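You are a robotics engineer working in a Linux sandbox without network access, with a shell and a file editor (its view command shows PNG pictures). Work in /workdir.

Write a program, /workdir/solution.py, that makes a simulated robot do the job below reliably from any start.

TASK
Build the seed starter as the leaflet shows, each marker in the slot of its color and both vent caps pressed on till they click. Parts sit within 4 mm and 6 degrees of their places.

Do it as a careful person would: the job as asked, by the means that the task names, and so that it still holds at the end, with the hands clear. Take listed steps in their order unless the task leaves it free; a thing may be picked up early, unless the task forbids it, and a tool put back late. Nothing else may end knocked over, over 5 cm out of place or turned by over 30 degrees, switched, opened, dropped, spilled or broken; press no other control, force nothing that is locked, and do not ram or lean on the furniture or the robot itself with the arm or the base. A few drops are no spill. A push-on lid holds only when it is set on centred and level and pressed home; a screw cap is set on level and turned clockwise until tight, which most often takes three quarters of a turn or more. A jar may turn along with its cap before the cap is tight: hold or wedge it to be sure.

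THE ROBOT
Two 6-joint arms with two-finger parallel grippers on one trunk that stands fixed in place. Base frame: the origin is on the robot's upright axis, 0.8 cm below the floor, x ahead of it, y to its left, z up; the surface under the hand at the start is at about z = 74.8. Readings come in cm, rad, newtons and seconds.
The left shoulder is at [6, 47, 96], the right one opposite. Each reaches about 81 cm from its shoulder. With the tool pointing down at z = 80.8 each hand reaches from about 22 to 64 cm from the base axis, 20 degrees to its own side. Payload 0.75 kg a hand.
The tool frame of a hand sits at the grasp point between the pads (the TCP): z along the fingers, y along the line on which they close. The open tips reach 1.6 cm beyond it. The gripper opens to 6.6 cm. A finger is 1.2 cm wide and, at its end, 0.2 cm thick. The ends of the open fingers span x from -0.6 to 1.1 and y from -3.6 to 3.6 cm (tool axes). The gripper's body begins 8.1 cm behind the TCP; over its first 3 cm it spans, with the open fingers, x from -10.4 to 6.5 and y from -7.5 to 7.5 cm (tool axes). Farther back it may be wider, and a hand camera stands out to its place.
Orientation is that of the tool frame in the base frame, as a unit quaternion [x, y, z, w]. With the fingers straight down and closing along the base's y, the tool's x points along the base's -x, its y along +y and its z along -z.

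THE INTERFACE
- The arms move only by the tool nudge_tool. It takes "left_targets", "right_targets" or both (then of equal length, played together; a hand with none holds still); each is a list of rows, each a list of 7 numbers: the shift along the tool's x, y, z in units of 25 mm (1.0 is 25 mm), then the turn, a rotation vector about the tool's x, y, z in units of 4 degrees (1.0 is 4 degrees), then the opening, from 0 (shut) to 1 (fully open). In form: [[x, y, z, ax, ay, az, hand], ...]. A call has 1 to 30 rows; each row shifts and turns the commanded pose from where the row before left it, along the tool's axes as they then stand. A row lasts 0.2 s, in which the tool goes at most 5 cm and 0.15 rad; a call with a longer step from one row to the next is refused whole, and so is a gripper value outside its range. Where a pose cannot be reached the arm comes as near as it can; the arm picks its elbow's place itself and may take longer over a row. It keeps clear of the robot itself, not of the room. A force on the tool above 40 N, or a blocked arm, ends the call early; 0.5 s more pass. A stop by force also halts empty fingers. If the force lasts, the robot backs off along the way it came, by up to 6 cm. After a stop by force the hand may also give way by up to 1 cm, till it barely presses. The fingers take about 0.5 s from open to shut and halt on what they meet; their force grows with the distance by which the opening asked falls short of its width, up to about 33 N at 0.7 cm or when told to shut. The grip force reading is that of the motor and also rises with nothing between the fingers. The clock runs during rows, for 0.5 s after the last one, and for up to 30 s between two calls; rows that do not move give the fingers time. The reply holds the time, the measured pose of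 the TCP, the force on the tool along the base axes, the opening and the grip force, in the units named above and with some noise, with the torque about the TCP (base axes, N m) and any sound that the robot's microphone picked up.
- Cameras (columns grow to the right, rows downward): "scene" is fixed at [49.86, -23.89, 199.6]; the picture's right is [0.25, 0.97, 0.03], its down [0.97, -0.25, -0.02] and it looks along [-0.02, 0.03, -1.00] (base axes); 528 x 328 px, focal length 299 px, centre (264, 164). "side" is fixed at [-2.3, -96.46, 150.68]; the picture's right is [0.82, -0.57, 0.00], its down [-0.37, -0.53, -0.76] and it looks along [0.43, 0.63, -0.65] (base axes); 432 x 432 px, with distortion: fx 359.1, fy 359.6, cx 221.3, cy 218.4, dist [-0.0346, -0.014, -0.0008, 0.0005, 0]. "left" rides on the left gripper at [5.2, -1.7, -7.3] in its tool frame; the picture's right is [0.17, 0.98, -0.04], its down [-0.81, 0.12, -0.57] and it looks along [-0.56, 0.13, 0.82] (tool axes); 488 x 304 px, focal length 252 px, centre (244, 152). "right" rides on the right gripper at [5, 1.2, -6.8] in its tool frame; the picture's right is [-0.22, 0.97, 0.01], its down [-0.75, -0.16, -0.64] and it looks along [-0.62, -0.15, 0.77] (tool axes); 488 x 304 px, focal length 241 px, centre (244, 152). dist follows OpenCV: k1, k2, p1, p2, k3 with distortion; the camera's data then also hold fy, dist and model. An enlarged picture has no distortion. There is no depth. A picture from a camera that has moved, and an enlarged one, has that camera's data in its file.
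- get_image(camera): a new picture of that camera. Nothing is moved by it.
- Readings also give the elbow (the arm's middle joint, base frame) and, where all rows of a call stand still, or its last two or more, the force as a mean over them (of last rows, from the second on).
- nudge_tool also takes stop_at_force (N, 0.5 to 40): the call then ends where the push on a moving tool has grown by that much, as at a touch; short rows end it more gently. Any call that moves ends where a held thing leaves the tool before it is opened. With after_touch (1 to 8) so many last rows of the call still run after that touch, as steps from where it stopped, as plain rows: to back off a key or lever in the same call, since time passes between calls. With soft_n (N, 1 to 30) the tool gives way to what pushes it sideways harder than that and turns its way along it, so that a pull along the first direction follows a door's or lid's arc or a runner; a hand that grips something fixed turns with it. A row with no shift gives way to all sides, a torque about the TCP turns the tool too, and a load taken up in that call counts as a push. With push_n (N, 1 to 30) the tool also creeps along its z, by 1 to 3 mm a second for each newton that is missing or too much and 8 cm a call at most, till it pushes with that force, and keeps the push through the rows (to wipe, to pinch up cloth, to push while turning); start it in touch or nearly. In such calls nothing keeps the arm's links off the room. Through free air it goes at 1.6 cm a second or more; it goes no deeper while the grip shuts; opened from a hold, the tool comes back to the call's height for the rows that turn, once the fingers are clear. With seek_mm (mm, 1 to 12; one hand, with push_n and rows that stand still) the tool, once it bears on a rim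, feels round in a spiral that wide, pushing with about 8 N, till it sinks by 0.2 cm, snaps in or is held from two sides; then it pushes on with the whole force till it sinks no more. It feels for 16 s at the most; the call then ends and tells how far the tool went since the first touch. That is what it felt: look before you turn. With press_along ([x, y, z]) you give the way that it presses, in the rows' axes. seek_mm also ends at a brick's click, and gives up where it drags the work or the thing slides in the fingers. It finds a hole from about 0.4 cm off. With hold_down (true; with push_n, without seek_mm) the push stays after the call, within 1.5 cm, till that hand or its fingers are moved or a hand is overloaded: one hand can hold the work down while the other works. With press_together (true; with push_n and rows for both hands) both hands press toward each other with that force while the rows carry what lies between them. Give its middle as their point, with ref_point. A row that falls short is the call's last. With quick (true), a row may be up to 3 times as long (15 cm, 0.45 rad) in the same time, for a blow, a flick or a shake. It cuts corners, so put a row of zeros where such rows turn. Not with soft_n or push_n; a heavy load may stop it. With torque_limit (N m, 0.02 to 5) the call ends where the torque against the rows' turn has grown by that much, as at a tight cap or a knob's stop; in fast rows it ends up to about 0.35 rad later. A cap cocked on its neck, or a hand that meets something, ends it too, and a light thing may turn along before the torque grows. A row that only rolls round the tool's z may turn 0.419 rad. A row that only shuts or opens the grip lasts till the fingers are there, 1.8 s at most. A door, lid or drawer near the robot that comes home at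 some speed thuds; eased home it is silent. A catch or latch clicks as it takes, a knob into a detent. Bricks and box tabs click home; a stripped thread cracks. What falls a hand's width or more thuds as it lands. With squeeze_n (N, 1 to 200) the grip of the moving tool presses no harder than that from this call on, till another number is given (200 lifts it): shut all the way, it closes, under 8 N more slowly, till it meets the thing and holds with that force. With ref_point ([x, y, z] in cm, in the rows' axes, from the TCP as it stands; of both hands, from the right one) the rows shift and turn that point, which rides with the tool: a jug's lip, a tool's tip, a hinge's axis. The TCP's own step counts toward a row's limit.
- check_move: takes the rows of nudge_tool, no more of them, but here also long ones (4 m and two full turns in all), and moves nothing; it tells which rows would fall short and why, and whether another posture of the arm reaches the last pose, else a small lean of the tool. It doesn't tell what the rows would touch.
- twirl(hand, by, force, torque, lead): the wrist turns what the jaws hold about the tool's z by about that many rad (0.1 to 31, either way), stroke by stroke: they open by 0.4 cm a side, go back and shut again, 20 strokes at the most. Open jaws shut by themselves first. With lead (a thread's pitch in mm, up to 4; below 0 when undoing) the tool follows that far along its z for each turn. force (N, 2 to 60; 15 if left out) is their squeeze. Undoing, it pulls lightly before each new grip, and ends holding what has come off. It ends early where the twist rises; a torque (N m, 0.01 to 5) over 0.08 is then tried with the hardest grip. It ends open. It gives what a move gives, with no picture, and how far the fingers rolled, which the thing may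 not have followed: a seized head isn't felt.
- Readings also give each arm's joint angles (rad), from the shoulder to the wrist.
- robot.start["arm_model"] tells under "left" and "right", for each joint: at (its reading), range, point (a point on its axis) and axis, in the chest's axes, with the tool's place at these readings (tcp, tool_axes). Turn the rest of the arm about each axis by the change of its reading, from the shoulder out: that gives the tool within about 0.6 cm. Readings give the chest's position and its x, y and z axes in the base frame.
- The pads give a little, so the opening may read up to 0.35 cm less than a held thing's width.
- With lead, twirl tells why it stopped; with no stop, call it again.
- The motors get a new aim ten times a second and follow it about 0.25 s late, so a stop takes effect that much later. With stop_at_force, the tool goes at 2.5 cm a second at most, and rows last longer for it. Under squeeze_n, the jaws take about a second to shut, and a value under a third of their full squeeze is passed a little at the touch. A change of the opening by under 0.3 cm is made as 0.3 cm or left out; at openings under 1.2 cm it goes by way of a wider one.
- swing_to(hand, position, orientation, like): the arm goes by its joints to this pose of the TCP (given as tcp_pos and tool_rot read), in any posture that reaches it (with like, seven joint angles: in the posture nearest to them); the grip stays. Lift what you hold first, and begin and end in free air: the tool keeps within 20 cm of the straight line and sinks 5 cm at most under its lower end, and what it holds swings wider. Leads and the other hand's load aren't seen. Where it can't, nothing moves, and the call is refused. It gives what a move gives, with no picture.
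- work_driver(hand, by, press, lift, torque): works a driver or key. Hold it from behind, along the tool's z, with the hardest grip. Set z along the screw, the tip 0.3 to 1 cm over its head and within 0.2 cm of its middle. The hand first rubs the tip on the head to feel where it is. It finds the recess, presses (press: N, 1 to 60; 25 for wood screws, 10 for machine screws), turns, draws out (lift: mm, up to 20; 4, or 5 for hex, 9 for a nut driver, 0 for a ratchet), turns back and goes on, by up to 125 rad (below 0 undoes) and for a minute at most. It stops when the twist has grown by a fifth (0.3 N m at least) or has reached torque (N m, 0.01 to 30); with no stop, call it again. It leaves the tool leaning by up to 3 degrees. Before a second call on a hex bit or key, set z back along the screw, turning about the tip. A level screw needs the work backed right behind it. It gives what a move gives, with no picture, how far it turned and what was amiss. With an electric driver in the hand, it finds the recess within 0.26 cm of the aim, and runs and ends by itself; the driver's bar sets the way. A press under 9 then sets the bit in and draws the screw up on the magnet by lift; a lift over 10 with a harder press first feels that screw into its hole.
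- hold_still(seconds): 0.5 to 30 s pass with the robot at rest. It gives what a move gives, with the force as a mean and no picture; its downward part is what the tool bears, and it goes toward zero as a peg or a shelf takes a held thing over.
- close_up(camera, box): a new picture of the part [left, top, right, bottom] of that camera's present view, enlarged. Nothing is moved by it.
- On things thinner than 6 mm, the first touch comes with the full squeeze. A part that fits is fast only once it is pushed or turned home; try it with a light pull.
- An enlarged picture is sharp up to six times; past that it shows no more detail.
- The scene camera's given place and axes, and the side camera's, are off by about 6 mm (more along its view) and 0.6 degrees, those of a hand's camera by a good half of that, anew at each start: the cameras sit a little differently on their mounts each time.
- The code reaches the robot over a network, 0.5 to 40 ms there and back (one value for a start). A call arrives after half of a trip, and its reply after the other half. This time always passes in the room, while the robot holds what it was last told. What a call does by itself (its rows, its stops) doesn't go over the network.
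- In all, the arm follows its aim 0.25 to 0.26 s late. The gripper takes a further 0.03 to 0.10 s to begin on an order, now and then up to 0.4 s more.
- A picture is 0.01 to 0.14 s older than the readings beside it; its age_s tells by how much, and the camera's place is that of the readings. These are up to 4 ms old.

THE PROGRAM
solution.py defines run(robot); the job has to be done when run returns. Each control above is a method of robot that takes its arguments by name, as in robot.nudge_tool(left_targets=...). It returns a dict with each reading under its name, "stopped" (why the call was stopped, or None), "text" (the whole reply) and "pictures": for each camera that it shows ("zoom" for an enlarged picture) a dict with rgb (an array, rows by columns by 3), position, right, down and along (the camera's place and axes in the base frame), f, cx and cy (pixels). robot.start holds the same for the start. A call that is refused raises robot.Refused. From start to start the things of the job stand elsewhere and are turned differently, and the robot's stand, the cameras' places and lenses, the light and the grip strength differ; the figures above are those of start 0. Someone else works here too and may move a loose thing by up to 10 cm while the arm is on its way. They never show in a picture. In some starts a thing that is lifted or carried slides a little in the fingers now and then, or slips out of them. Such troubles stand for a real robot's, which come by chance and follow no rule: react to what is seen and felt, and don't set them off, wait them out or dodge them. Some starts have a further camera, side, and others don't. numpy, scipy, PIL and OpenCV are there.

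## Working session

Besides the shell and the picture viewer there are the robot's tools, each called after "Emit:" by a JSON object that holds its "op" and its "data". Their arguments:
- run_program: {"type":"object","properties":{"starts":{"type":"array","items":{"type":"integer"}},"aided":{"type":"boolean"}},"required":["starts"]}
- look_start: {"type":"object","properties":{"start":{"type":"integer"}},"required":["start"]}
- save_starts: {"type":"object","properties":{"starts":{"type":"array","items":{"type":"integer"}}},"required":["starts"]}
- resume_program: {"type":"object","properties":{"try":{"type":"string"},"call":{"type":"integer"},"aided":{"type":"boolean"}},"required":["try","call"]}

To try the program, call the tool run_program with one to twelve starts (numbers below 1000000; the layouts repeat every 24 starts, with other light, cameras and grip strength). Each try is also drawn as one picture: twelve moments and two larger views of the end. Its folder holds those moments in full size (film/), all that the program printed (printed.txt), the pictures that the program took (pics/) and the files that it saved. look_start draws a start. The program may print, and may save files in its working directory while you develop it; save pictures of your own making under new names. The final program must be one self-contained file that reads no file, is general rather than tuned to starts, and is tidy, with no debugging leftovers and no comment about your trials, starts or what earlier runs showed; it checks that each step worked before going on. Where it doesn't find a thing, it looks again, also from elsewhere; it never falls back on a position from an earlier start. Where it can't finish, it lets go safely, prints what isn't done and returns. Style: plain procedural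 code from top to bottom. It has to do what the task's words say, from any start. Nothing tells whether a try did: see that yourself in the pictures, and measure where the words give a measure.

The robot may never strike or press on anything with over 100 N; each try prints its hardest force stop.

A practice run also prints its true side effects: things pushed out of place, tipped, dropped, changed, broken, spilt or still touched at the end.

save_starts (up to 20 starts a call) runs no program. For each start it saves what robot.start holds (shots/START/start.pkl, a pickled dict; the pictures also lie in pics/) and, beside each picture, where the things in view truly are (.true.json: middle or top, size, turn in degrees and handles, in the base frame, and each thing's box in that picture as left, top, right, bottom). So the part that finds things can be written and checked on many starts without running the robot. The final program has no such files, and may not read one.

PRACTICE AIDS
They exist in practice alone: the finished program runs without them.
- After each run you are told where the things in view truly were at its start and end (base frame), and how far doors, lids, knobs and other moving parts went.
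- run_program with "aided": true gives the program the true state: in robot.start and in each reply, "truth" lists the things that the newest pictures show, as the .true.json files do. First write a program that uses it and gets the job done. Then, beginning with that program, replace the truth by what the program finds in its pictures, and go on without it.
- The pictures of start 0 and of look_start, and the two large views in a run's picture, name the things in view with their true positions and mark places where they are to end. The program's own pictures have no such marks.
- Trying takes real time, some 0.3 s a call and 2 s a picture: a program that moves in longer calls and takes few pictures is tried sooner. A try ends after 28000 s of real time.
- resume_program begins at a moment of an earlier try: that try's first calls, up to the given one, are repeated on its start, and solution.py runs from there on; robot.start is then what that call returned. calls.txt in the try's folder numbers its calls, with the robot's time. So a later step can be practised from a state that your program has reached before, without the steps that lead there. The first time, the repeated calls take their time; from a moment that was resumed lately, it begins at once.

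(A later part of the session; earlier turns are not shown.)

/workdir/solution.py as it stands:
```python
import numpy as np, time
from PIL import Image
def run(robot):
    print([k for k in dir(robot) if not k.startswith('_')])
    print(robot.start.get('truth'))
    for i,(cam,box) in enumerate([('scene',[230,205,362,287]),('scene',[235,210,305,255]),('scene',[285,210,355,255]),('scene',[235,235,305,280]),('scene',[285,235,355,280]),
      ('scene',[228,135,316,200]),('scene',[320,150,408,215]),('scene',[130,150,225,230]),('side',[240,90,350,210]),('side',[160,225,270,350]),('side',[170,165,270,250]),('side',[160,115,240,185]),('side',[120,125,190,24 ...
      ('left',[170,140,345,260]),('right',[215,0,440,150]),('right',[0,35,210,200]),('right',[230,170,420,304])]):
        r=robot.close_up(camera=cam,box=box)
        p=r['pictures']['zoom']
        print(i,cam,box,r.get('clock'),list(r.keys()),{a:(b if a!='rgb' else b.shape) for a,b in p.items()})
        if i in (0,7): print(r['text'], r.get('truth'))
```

View /workdir/pics/all0.png

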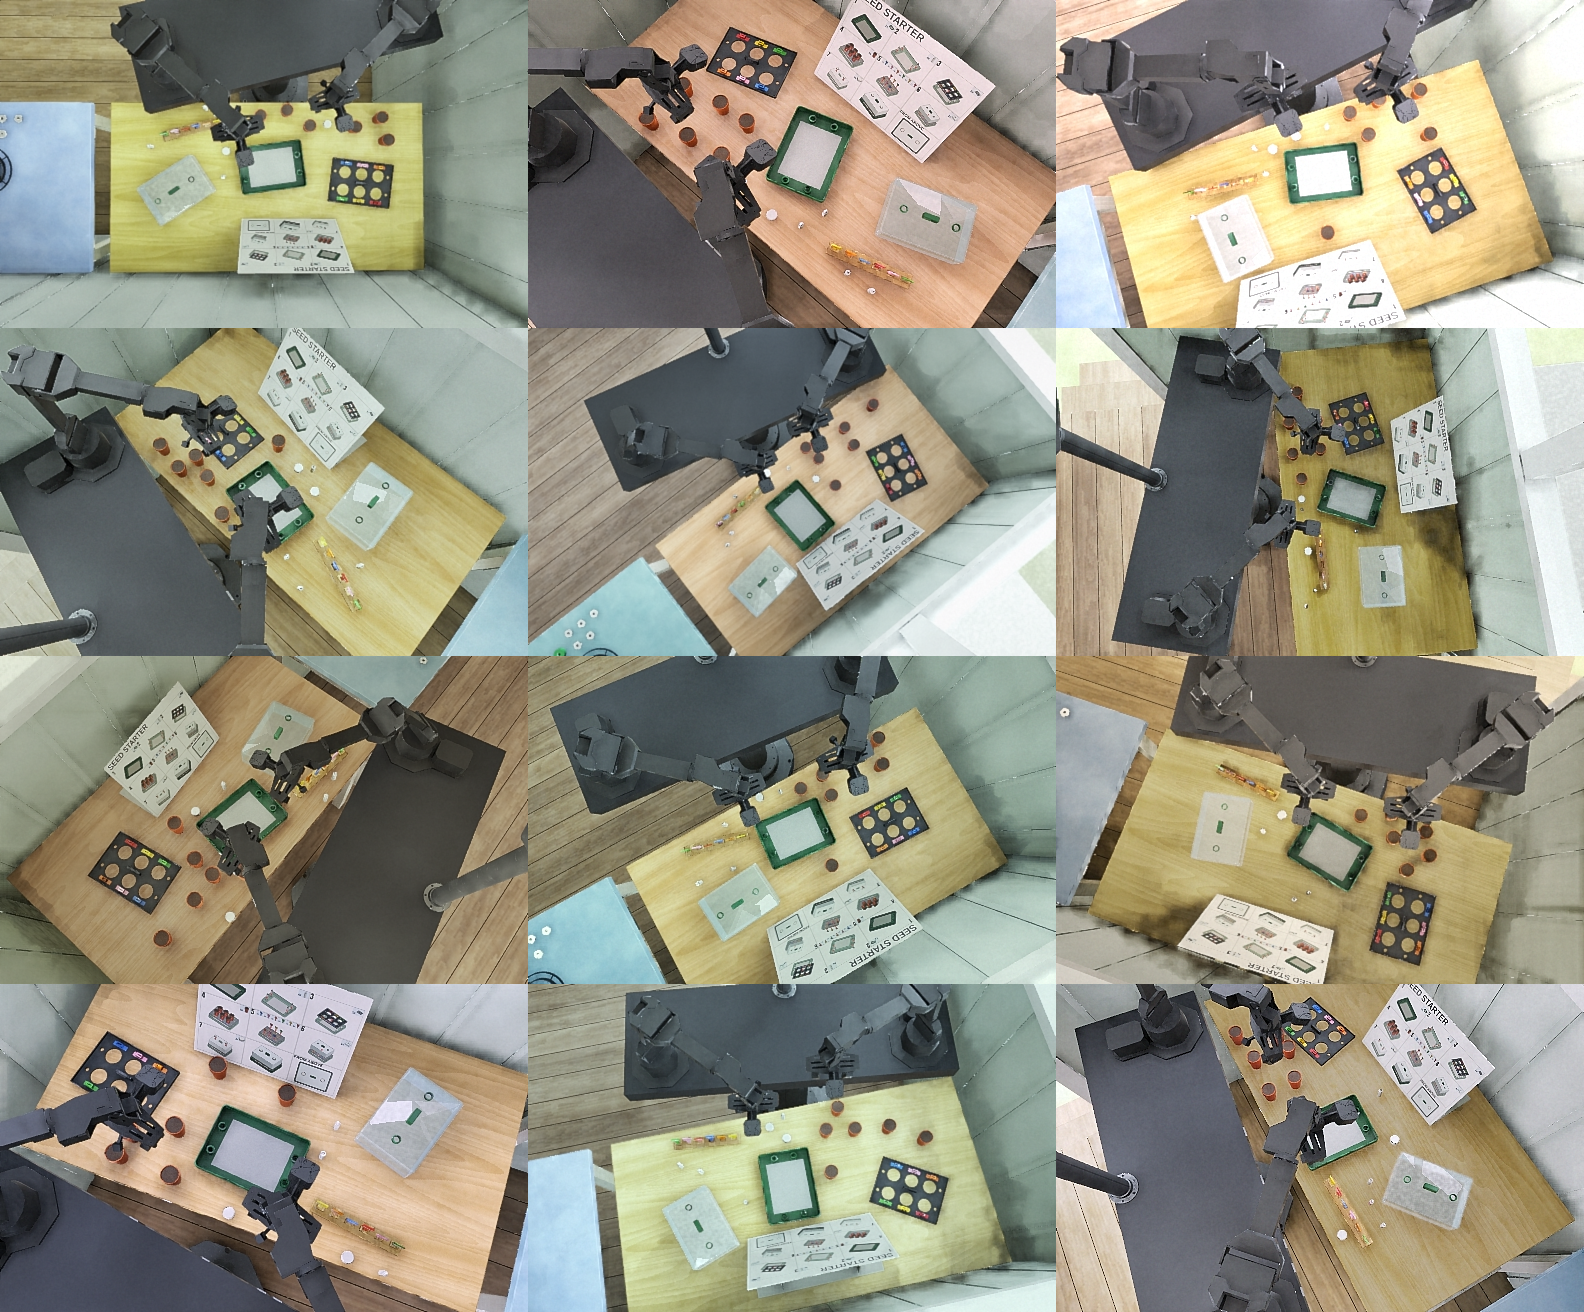

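View /workdir/pics/all1.png

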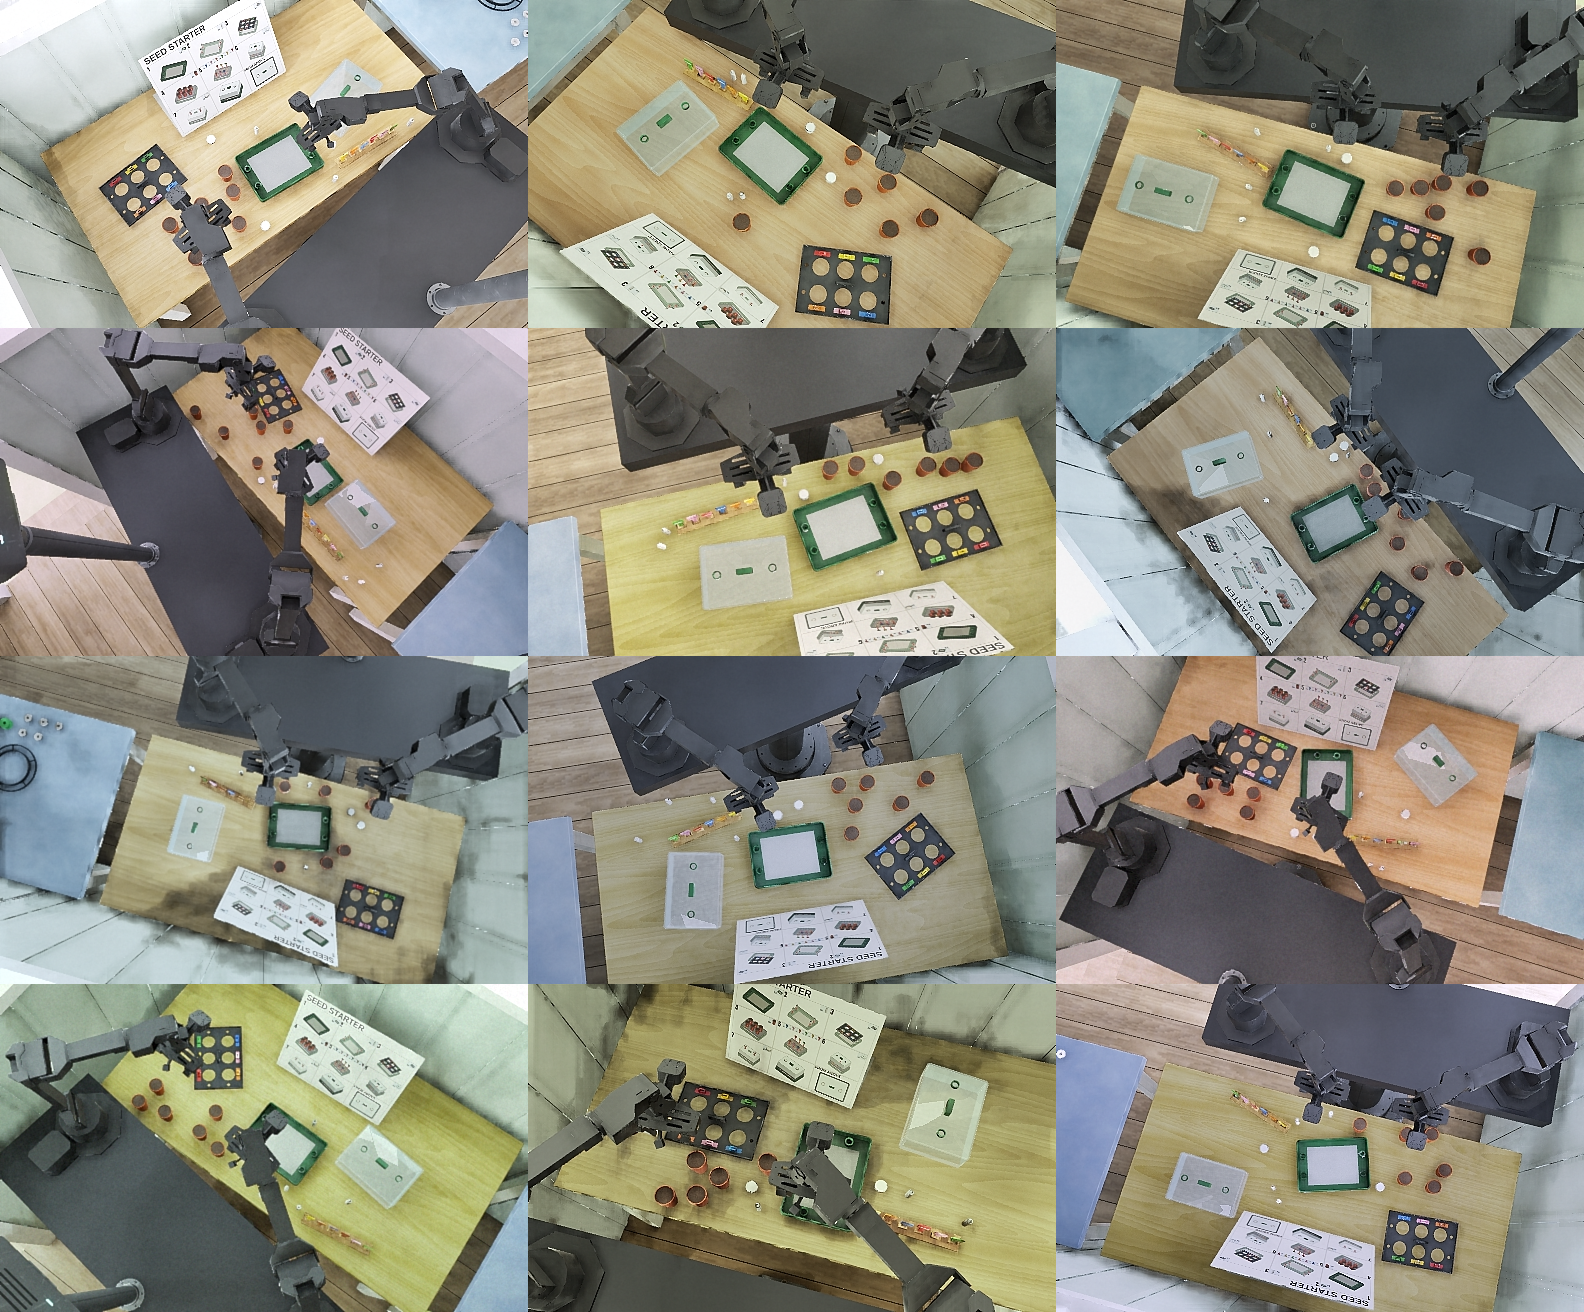

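```bash
cd /workdir; ls runs/003_start0 runs/003_start0/pics; head -c 6000 runs/003_start0/printed.txt | cut -c1-700; cat > mont.py <<'EOF'
import sys
from PIL import Image, ImageDraw
def mont(files,out,cols=3,scale=1):
    ims=[Image.open(f).convert('RGB') if isinstance(f,str) else Image.fromarray(f) for f in files]
    ims=[i.resize((int(i.width*scale),int(i.height*scale)),Image.LANCZOS) for i in ims]
    w=max(i.width for i in ims);h=max(i.height for i in ims)
    M=Image.new('RGB',(w*min(cols,len(ims)),h*((len(ims)+cols-1)//cols)))
    for k,i in enumerate(ims):
        M.paste(i,((k%cols)*w,(k//cols)*h))
        if isinstance(files[k],str):
            ImageDraw.Draw(M).text(((k%cols)*w+2,(k//cols)*h+2),files[k].split('/')[-1][:-4],fill=(255,0,255))
    M.save(out)
if __name__=='__main__':
    mont(sys.argv[4:],sys.argv[1],int(sys.argv[2]),float(sys.argv[3]))
EOF
python3 mont.py pics/a.png 3 1 $(ls runs/003_start0/pics/*zoom*.png | head -9); python3 mont.py pics/b.png 3 1 $(ls runs/003_start0/pics/*zoom*.png | tail -9)
```

```text
runs/003_start0:
calls.txt
film
film.png
pics
printed.txt
solution.py

runs/003_start0/pics:
000_left.json
000_left.png
000_right.json
000_right.png
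000_scene.json
000_scene.png
000_side.json
000_side.png
001_zoom.json
001_zoom.png
002_zoom.json
002_zoom.png
003_zoom.json
003_zoom.png
004_zoom.json
004_zoom.png
005_zoom.json
005_zoom.png
006_zoom.json
006_zoom.png
007_zoom.json
007_zoom.png
008_zoom.json
008_zoom.png
009_zoom.json
009_zoom.png
010_zoom.json
010_zoom.png
011_zoom.json
011_zoom.png
012_zoom.json
012_zoom.png
013_zoom.json
013_zoom.png
014_zoom.json
014_zoom.png
015_zoom.json
015_zoom.png
016_zoom.json
016_zoom.png
017_zoom.json
017_zoom.png
018_zoom.json
018_zoom.png
['Refused', 'start']
[{'name': 'water reservoir', 'centre': [50.7, -18.1, 76.4], 'size': [26.7, 19.5, 3.1], 'yaw': 83.0, 'tilt': 0, 'foot_top_z': [74.8, 77.9]}, {'name': 'deck leg', 'centre': [49.6, -38.1, 77.5], 'size': [1.4, 1.4, 5.3], 'yaw': 176.0, 'tilt': 0, 'foot_top_z': [74.8, 80.2]}, {'name': 'deck leg', 'centre': [30.3, -63.7, 77.5], 'size': [1.4, 1.4, 5.3], 'yaw': -38.0, 'tilt': 0, 'foot_top_z': [74.8, 80.2]}, {'name': 'deck leg', 'centre': [20.7, -38.3, 77.5], 'size': [1.4, 1.4, 5.3], 'yaw': -16.0, 'tilt': 0, 'foot_top_z': [74.8, 80.2]}, {'name': 'deck leg', 'centre': [32.1, -26.0, 77.5], 'size': [1.4, 1.4, 5.3], 'yaw': -179.0, 'tilt': 0, 'foot_top_z': [74.8, 80.2]}, {'name': 'pot deck', 'centre': [66.
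0 scene [230, 205, 362, 287] None ['stopped', 'text', '4.00 times; it has an f, cx and cy of its own', 'truth', 'pictures'] {'position': array([ 49.86, -23.89, 199.6 ]), 'right': array([0.2473, 0.9686, 0.0262]), 'down': array([ 0.9688, -0.2468, -0.0231]), 'along': array([-0.0159,  0.0311, -0.9994]), 'f': 1195.4, 'cx': 136.0, 'cy': -164.0, 'age_s': 0.054, 'rgb': (328, 528, 3)}
4.00 times; it has an f, cx and cy of its own [{'name': 'water reservoir', 'centre': [50.7, -18.1, 76.4], 'size': [26.7, 19.5, 3.1], 'yaw': 83.0, 'tilt': 0, 'foot_top_z': [74.8, 77.9]}, {'name': 'deck leg', 'centre': [49.6, -38.1, 77.5], 'size': [1.4, 1.4, 5.3], 'yaw': 176.0, 'tilt': 0, 'foot_top_z': [74.8, 80.2]}, {'name': 'deck leg', 'centre': [30.3, -63.7, 77.5], 'size': [1.4, 1.4, 5.3], 'yaw': -38.0, 'tilt': 0, 'foot_top_z': [74.8, 80.2]}, {'name': 'deck leg', 'centre': [20.7, -38.3, 77.5], 'size': [1.4, 1.4, 5.3], 'yaw': -16.0, 'tilt': 0, 'foot_top_z': [74.8, 80.2]}, {'name': 'deck leg', 'centre': [32.1, -26.0, 77.5], 'size': [1.4, 1.4, 5.3], 'yaw': -179.0, 'tilt': 0, 'foot_top_z': [74.
1 scene [235, 210, 305, 255] None ['stopped', 'text', '7.29 times; it has an f, cx and cy of its own', 'truth', 'pictures'] {'position': array([ 49.86, -23.89, 199.6 ]), 'right': array([0.2473, 0.9686, 0.0262]), 'down': array([ 0.9688, -0.2468, -0.0231]), 'along': array([-0.0159,  0.0311, -0.9994]), 'f': 2178.3, 'cx': 220.3, 'cy': -335.3, 'age_s': 0.051, 'rgb': (328, 528, 3)}
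2 scene [285, 210, 355, 255] None ['stopped', 'text', '7.29 times; it has an f, cx and cy of its own', 'truth', 'pictures'] {'position': array([ 49.86, -23.89, 199.6 ]), 'right': array([0.2473, 0.9686, 0.0262]), 'down': array([ 0.9688, -0.2468, -0.0231]), 'along': array([-0.0159,  0.0311, -0.9994]), 'f': 2178.3, 'cx': -144.2, 'cy': -335.3, 'age_s': 0.047, 'rgb': (328, 528, 3)}
3 scene [235, 235, 305, 280] None ['stopped', 'text', '7.29 times; it has an f, cx and cy of its own', 'truth', 'pictures'] {'position': array([ 49.86, -23.89, 199.6 ]), 'right': array([0.2473, 0.9686, 0.0262]), 'down': array([ 0.9688, -0.2468, -0.0231]), 'along': array([-0.0159,  0.0311, -0.9994]), 'f': 2178.3, 'cx': 220.3, 'cy': -517.5, 'age_s': 0.054, 'rgb': (328, 528, 3)}
4 scene [285, 235, 355, 280] None ['stopped', 'text', '7.29 times; it has an f, cx and cy of its own', 'truth', 'pictures'] {'position': array([ 49.86, -23.89, 199.6 ]), 'r
```

View /workdir/pics/a.png

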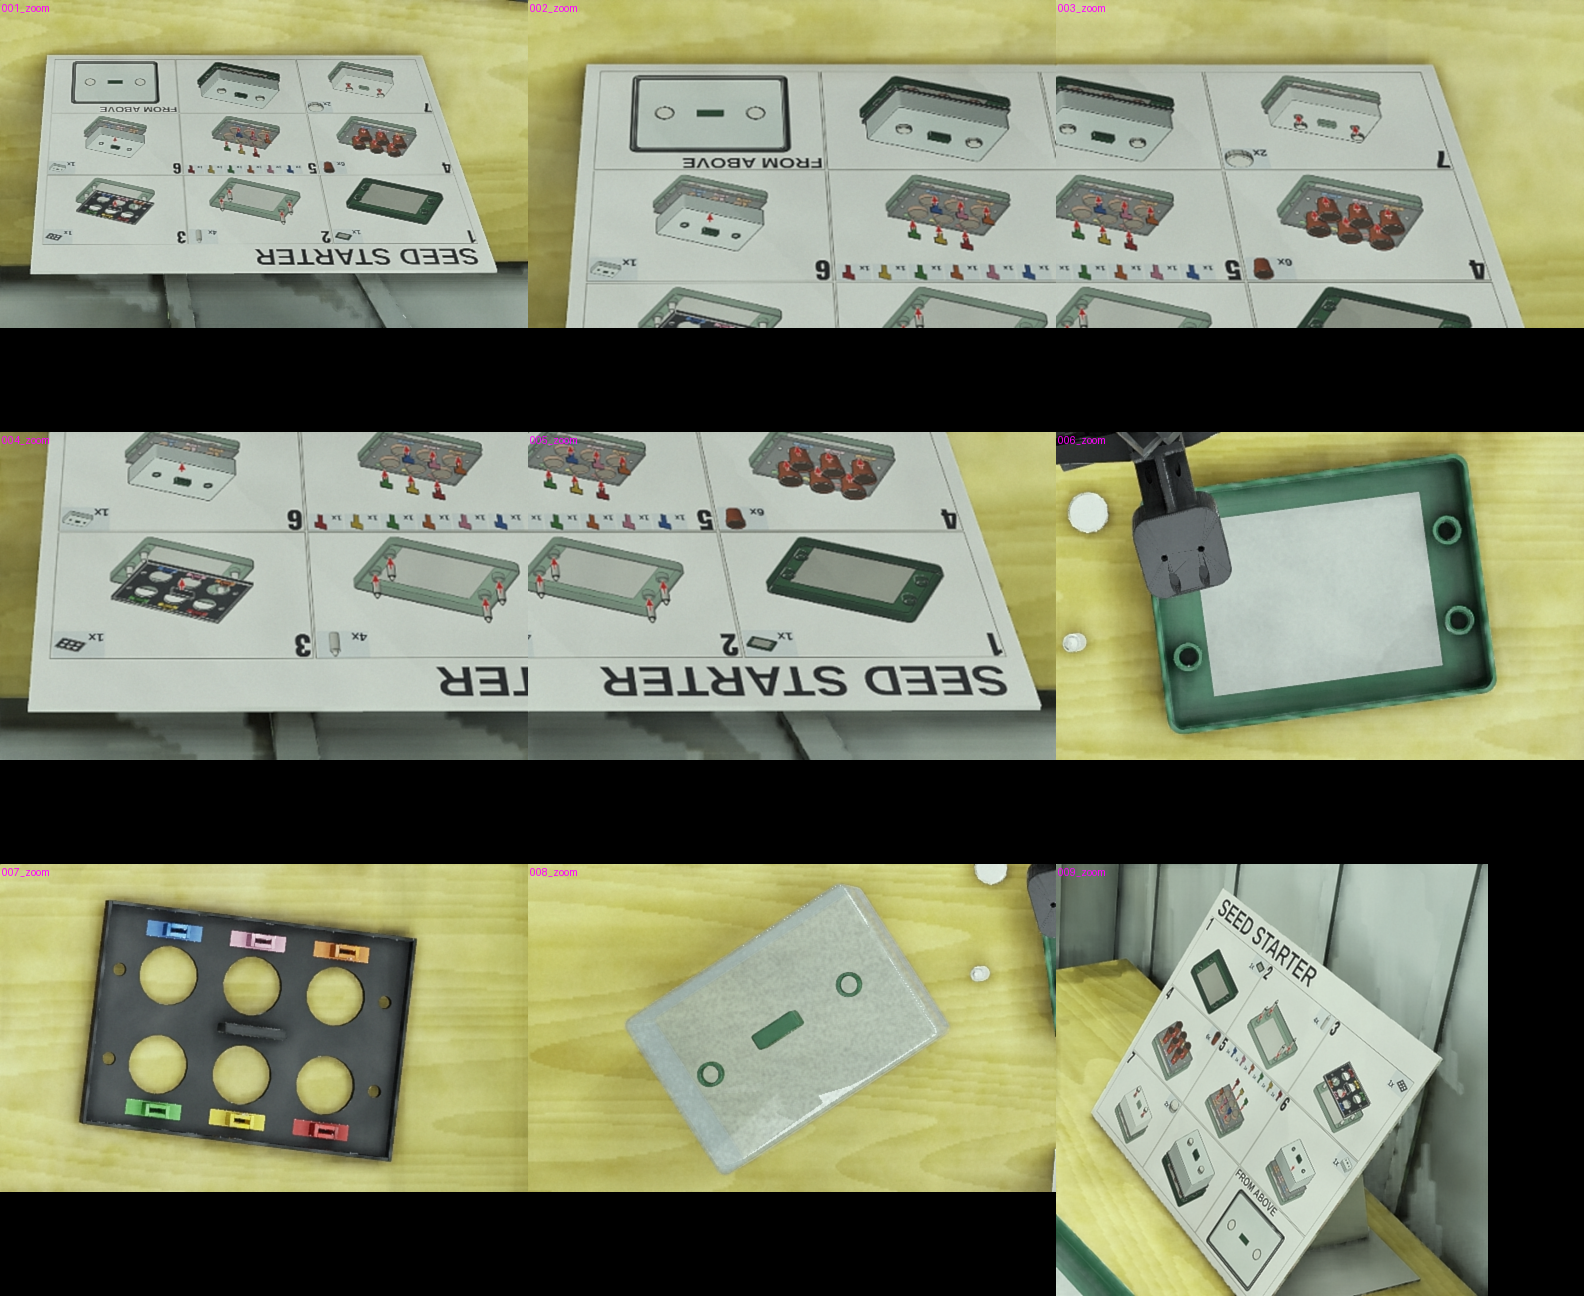

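View /workdir/pics/b.png

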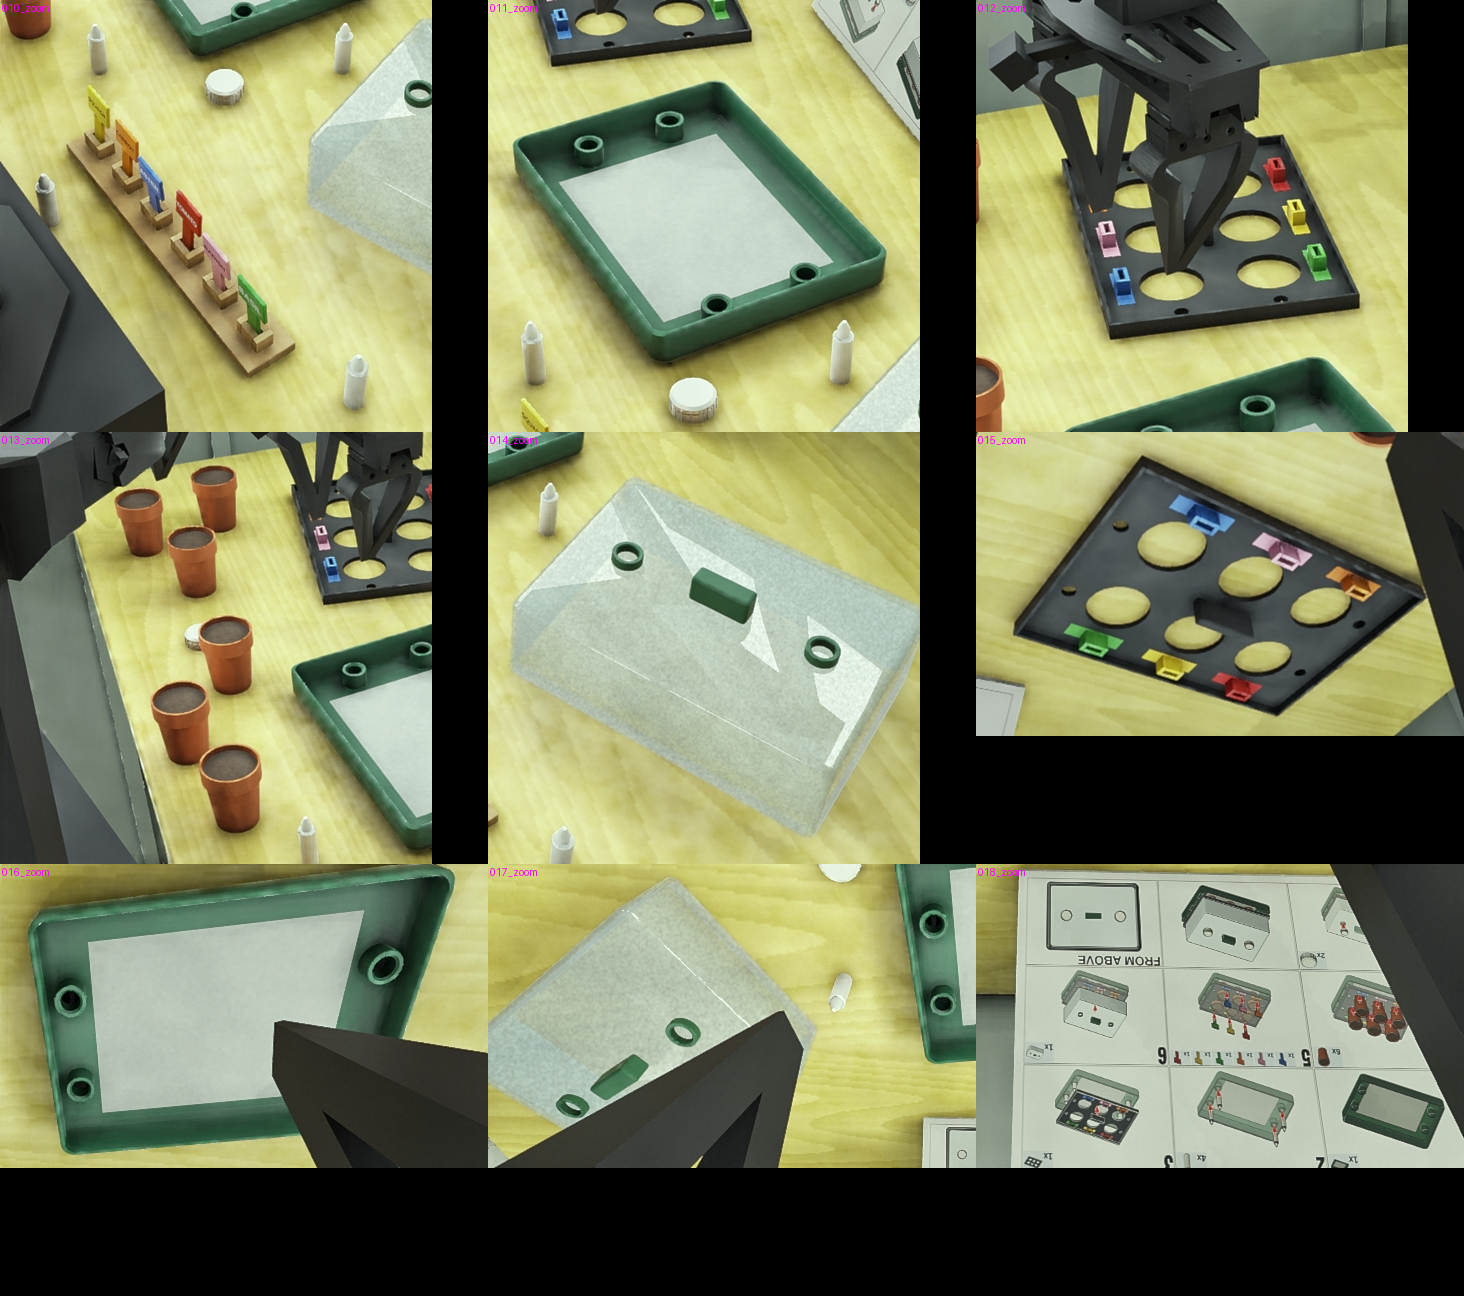

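```bash
cd /workdir; mkdir -p dev; cat > dev/base0.py <<'EOF'
import numpy as np, time, pickle
from scipy.spatial.transform import Rotation as Rot
LOG=[]
ST={}
def call(robot,name,**kw):
    t=time.time()
    r=getattr(robot,name)(**kw)
    rec={k:v for k,v in r.items() if k!='pictures'}
    rec['pics']={c:{a:b for a,b in p.items()} for c,p in r.get('pictures',{}).items()} if name in('get_image','close_up') else list(r.get('pictures',{}).keys())
    LOG.append(dict(name=name,kw=kw,r=rec,dt=time.time()-t,cmd={h:(ST[h][0].copy(),ST[h][1].copy()) for h in('left','right')},tag=ST.get('tag')))
    if 'left_tcp_pos' in r: ST['last']=r
    return r
def init(robot):
    s=robot.start; ST['last']=s
    for h in('left','right'):
        ST[h]=[np.array(s[h+'_tcp_pos'],float),Rot.from_quat(s[h+'_tool_rot']).as_matrix(),1.0]
def meas(h):
    s=ST['last']; return np.array(s[h+'_tcp_pos'],float),Rot.from_quat(s[h+'_tool_rot']).as_matrix()
def down(yaw=0,pitch=0,roll=0):
    return Rot.from_euler('z',yaw,degrees=True).as_matrix()@np.diag([-1.,1,-1])@Rot.from_euler('yx',[pitch,roll],degrees=True).as_matrix()
def rows_to(h,p,R,g=None,step=3.0,rstep=0.14,still=0):
    p0,R0,g0=ST[h]; p=np.array(p,float)
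    if g is None: g=g0
    w=Rot.from_matrix(R0.T@R).as_rotvec()
    n=int(max(1,np.ceil(np.linalg.norm(p-p0)/step),np.ceil(np.linalg.norm(w)/rstep)))
    rows=[];Rc=R0
    for i in range(n):
        rows.append([*(Rc.T@(p-p0)/n/2.5),*(np.degrees(w)/n/4),g]); Rc=Rc@Rot.from_rotvec(w/n).as_matrix()
    ST[h]=[p,R,g]
    return [[float(x) for x in r] for r in rows]+[[0,0,0,0,0,0,g]]*still
def go(robot,h,p,R=None,g=None,step=3.0,still=0,**kw):
    if R is None: R=ST[h][1]
    rows=rows_to(h,p,R,g,step,still=still)
    for i in range(0,len(rows),30):
        r=call(robot,'nudge_tool',**{h+'_targets':rows[i:i+30]},**kw)
        if r['stopped']: print('STOPPED',r['stopped'])
    return r
def show(h,txt=''):
    p,R=meas(h); s=ST['last']
    print(txt,h,'t',s['clock'],'cmd',np.round(ST[h][0],2),'err',np.round(p-ST[h][0],2),np.round(np.degrees(Rot.from_matrix(R@ST[h][1].T).as_rotvec()),2),'F',s[h+'_force'],'w',s[h+'_width'],'dt %.2f'%LOG[-1]['dt'])
def save(robot):
    pickle.dump(dict(log=LOG,start=dict(robot.start)),open('log.pkl','wb'))
EOF
cat dev/base0.py - > solution.py <<'EOF'
def run(robot):
    init(robot)
    try:
        h='right'
        for i in range(3):
            r=go(robot,h,ST[h][0]); show(h,'zero')
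        print(r['text']); print(r['pictures'].keys())
        r=call(robot,'get_image',camera='right'); print(r['text'], LOG[-1]['dt'])
        go(robot,h,[48,-18,90],down(0)); show(h,'go')
        go(robot,h,ST[h][0]); show(h,'zero')
        go(robot,h,ST[h][0]); show(h,'zero')
        for ax in range(3):
            for d in [1]*5+[-1]*10+[1]*5:
                p=ST[h][0].copy(); p[ax]+=0.2*d
                go(robot,h,p); show(h,f'ax{ax} {d}')
        r=call(robot,'check_move',right_targets=[[-20,0,0,0,0,0,1]]); print(r)
        r=call(robot,'hold_still',seconds=1); print(r['text'])
    finally:
        save(robot)
EOF
```

```text
(no output)
```

Emit:
{"op": "run_program", "data": {"starts": [0]}}

```text
start 0: the program ran to its end; ended at 51 s after 69 calls; force stops 0; side effects: none; picture: runs/004_start0/film.png
truly, at the start (base frame, cm): water reservoir middle [50.7, -18.1, 76.4], turned 83.0 degrees; deck leg middle [49.6, -38.1, 77.5], turned 176.0 degrees; deck leg middle [30.3, -63.7, 77.5], turned -38.0 degrees; deck leg middle [20.7, -38.3, 77.5], turned -16.0 degrees; deck leg middle [32.1, -26.0, 77.5], turned -179.0 degrees; pot deck middle [66.4, 16.3, 76.2], turned -112.0 degrees; sown pot middle [30.2, -6.6, 78.0], turned 16.0 degrees; tomato marker middle [27.5, -47.6, 78.5], turned -90.0 degrees; sown pot middle [51.8, 29.6, 78.0], turned 41.0 degrees; squash marker middle [27.4, -34.6, 78.5], turned -90.0 degrees; sown pot middle [38.5, 0.7, 78.0], turned 3.0 degrees; basil marker middle [27.2, -56.2, 78.5], turned -90.0 degrees; sown pot middle [29.8, -17.4, 78.0], turned -32.0 degrees; carrot marker middle [27.5, -39.0, 78.5], turned -90.0 degrees; sown pot middle [43.5, 18.4, 78.0], turned 70.0 degrees; radish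 marker middle [27.2, -51.9, 78.5], turned -90.0 degrees
truly, at the end (base frame, cm): water reservoir middle [50.7, -18.1, 76.4], turned 83.0 degrees; deck leg middle [49.6, -38.1, 77.5], turned 176.0 degrees; deck leg middle [30.3, -63.7, 77.5], turned -38.0 degrees; deck leg middle [20.7, -38.3, 77.5], turned -16.0 degrees; deck leg middle [32.1, -26.0, 77.5], turned -179.0 degrees; pot deck middle [66.4, 16.3, 76.2], turned -112.0 degrees; sown pot middle [30.2, -6.6, 78.0], turned 16.0 degrees; tomato marker middle [27.5, -47.6, 78.5], turned -90.0 degrees; sown pot middle [51.8, 29.6, 78.0], turned 41.0 degrees; squash marker middle [27.4, -34.6, 78.5], turned -90.0 degrees; sown pot middle [38.5, 0.7, 78.0], turned 3.0 degrees; basil marker middle [27.2, -56.2, 78.5], turned -90.0 degrees; sown pot middle [29.8, -17.4, 78.0], turned -32.0 degrees; carrot marker middle [27.5, -39.0, 78.5], turned -90.0 degrees; sown pot middle [43.5, 18.4, 78.0], turned 70.0 degrees; radish marker middle [27.2, -51.9, 78.5], turned -90.0 degrees
   90.2] err [ 0.23 -0.1  -0.06] [ 0.   -0.11  0.23] F [5.1, 2.1, 1.9] w 6.6 dt 0.52
ax2 -1 right t 42.5 cmd [ 48. -18.  90.] err [ 0.27 -0.1   0.08] [ 0.   -0.23  0.23] F [1.9, 1.7, 1.5] w 6.6 dt 0.63
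ax2 -1 right t 43.2 cmd [ 48.  -18.   89.8] err [ 0.31 -0.06  0.24] [ 0.11 -0.46  0.23] F [1.0, 1.1, 1.2] w 6.6 dt 0.49
ax2 -1 right t 43.9 cmd [ 48.  -18.   89.6] err [ 0.33 -0.01  0.38] [ 0.23 -0.57  0.23] F [2.2, 0.7, 1.4] w 6.6 dt 0.45
ax2 -1 right t 44.7 cmd [ 48.  -18.   89.4] err [ 0.29 -0.03  0.42] [ 0.23 -0.57  0.23] F [0.7, 0.5, 2.7] w 6.6 dt 0.45
ax2 -1 right t 45.4 cmd [ 48.  -18.   89.2] err [ 0.3  -0.03  0.52] [ 0.34 -0.57  0.23] F [1.6, 0.4, 1.9] w 6.6 dt 0.49
ax2 -1 right t 46.1 cmd [ 48. -18.  89.] err [0.36 0.02 0.48] [ 0.34 -0.57  0.23] F [1.4, -0.1, 1.6] w 6.6 dt 0.50
ax2 1 right t 46.9 cmd [ 48.  -18.   89.2] err [0.34 0.   0.27] [ 0.23 -0.57  0.23] F [1.0, 0.3, 0.8] w 6.6 dt 0.47
ax2 1 right t 47.6 cmd [ 48.  -18.   89.4] err [ 0.25 -0.06  0.1 ] [ 0.11 -0.34  0.23] F [-1.1, -1.8, 0.7] w 6.6 dt 0.67
ax2 1 right t 48.4 cmd [ 48.  -18.   89.6] err [ 0.18 -0.08 -0.11] [-0.11 -0.11  0.23] F [2.3, 0.4, -0.6] w 6.6 dt 0.48
ax2 1 right t 49.1 cmd [ 48.  -18.   89.8] err [ 0.09 -0.15 -0.32] [-0.23  0.11  0.23] F [0.5, 0.5, -0.8] w 6.6 dt 0.47
ax2 1 right t 49.8 cmd [ 48. -18.  90.] err [ 0.05 -0.2  -0.52] [-0.34  0.34  0.23] F [0.2, -1.2, -0.8] w 6.6 dt 0.46
{'stopped': None, 'text': 'right hand would fall short: row 1 (row 1: the arm is stretched; short by 41.0 cm and 0.0 rad; no clear posture reaches the last pose from here)', 'right hand would fall short': 'row 1 (row 1: the arm is stretched; short by 41.0 cm and 0.0 rad; no clear posture reaches the last pose from here)', 'pictures': {}}
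clock: 51.4
left_tcp_pos: [34.83, 5.0, 99.95]
left_tool_rot: [0.003, 1.0, 0.011, -0.01]
left_force: [-4.6, 6.3, -2.7]
left_mean force: [-4.64, 6.58, -3.07]
left_ft_torque: [0.01, -0.06, 0.04]
left_width: 6.6
left_finger_force: 0.0
left_joint angles: [0.969, 0.59, 0.0, 0.906, 0.003, 1.677, 0.962]
left_elbow: [18.28, 29.2, 117.61]
right_tcp_pos: [48.05, -18.2, 89.48]
right_tool_rot: [-0.002, 1.0, -0.003, -0.003]
right_force: [0.3, -0.4, -1.3]
right_mean force: [0.32, -0.41, -1.11]
right_ft_torque: [0.07, -0.07, 0.07]
right_width: 6.6
right_finger_force: 0.1
right_joint angles: [0.602, 0.613, 0.0, 1.216, -0.002, 1.321, 0.597]
right_elbow: [24.18, -34.49, 117.12]
chest position: [-0.0, -0.0, 96.01]
chest axes: [[1.0, 0.0, 0.0], [0.0, 1.0, 0.0], [0.0, 0.0, 1.0]]
```

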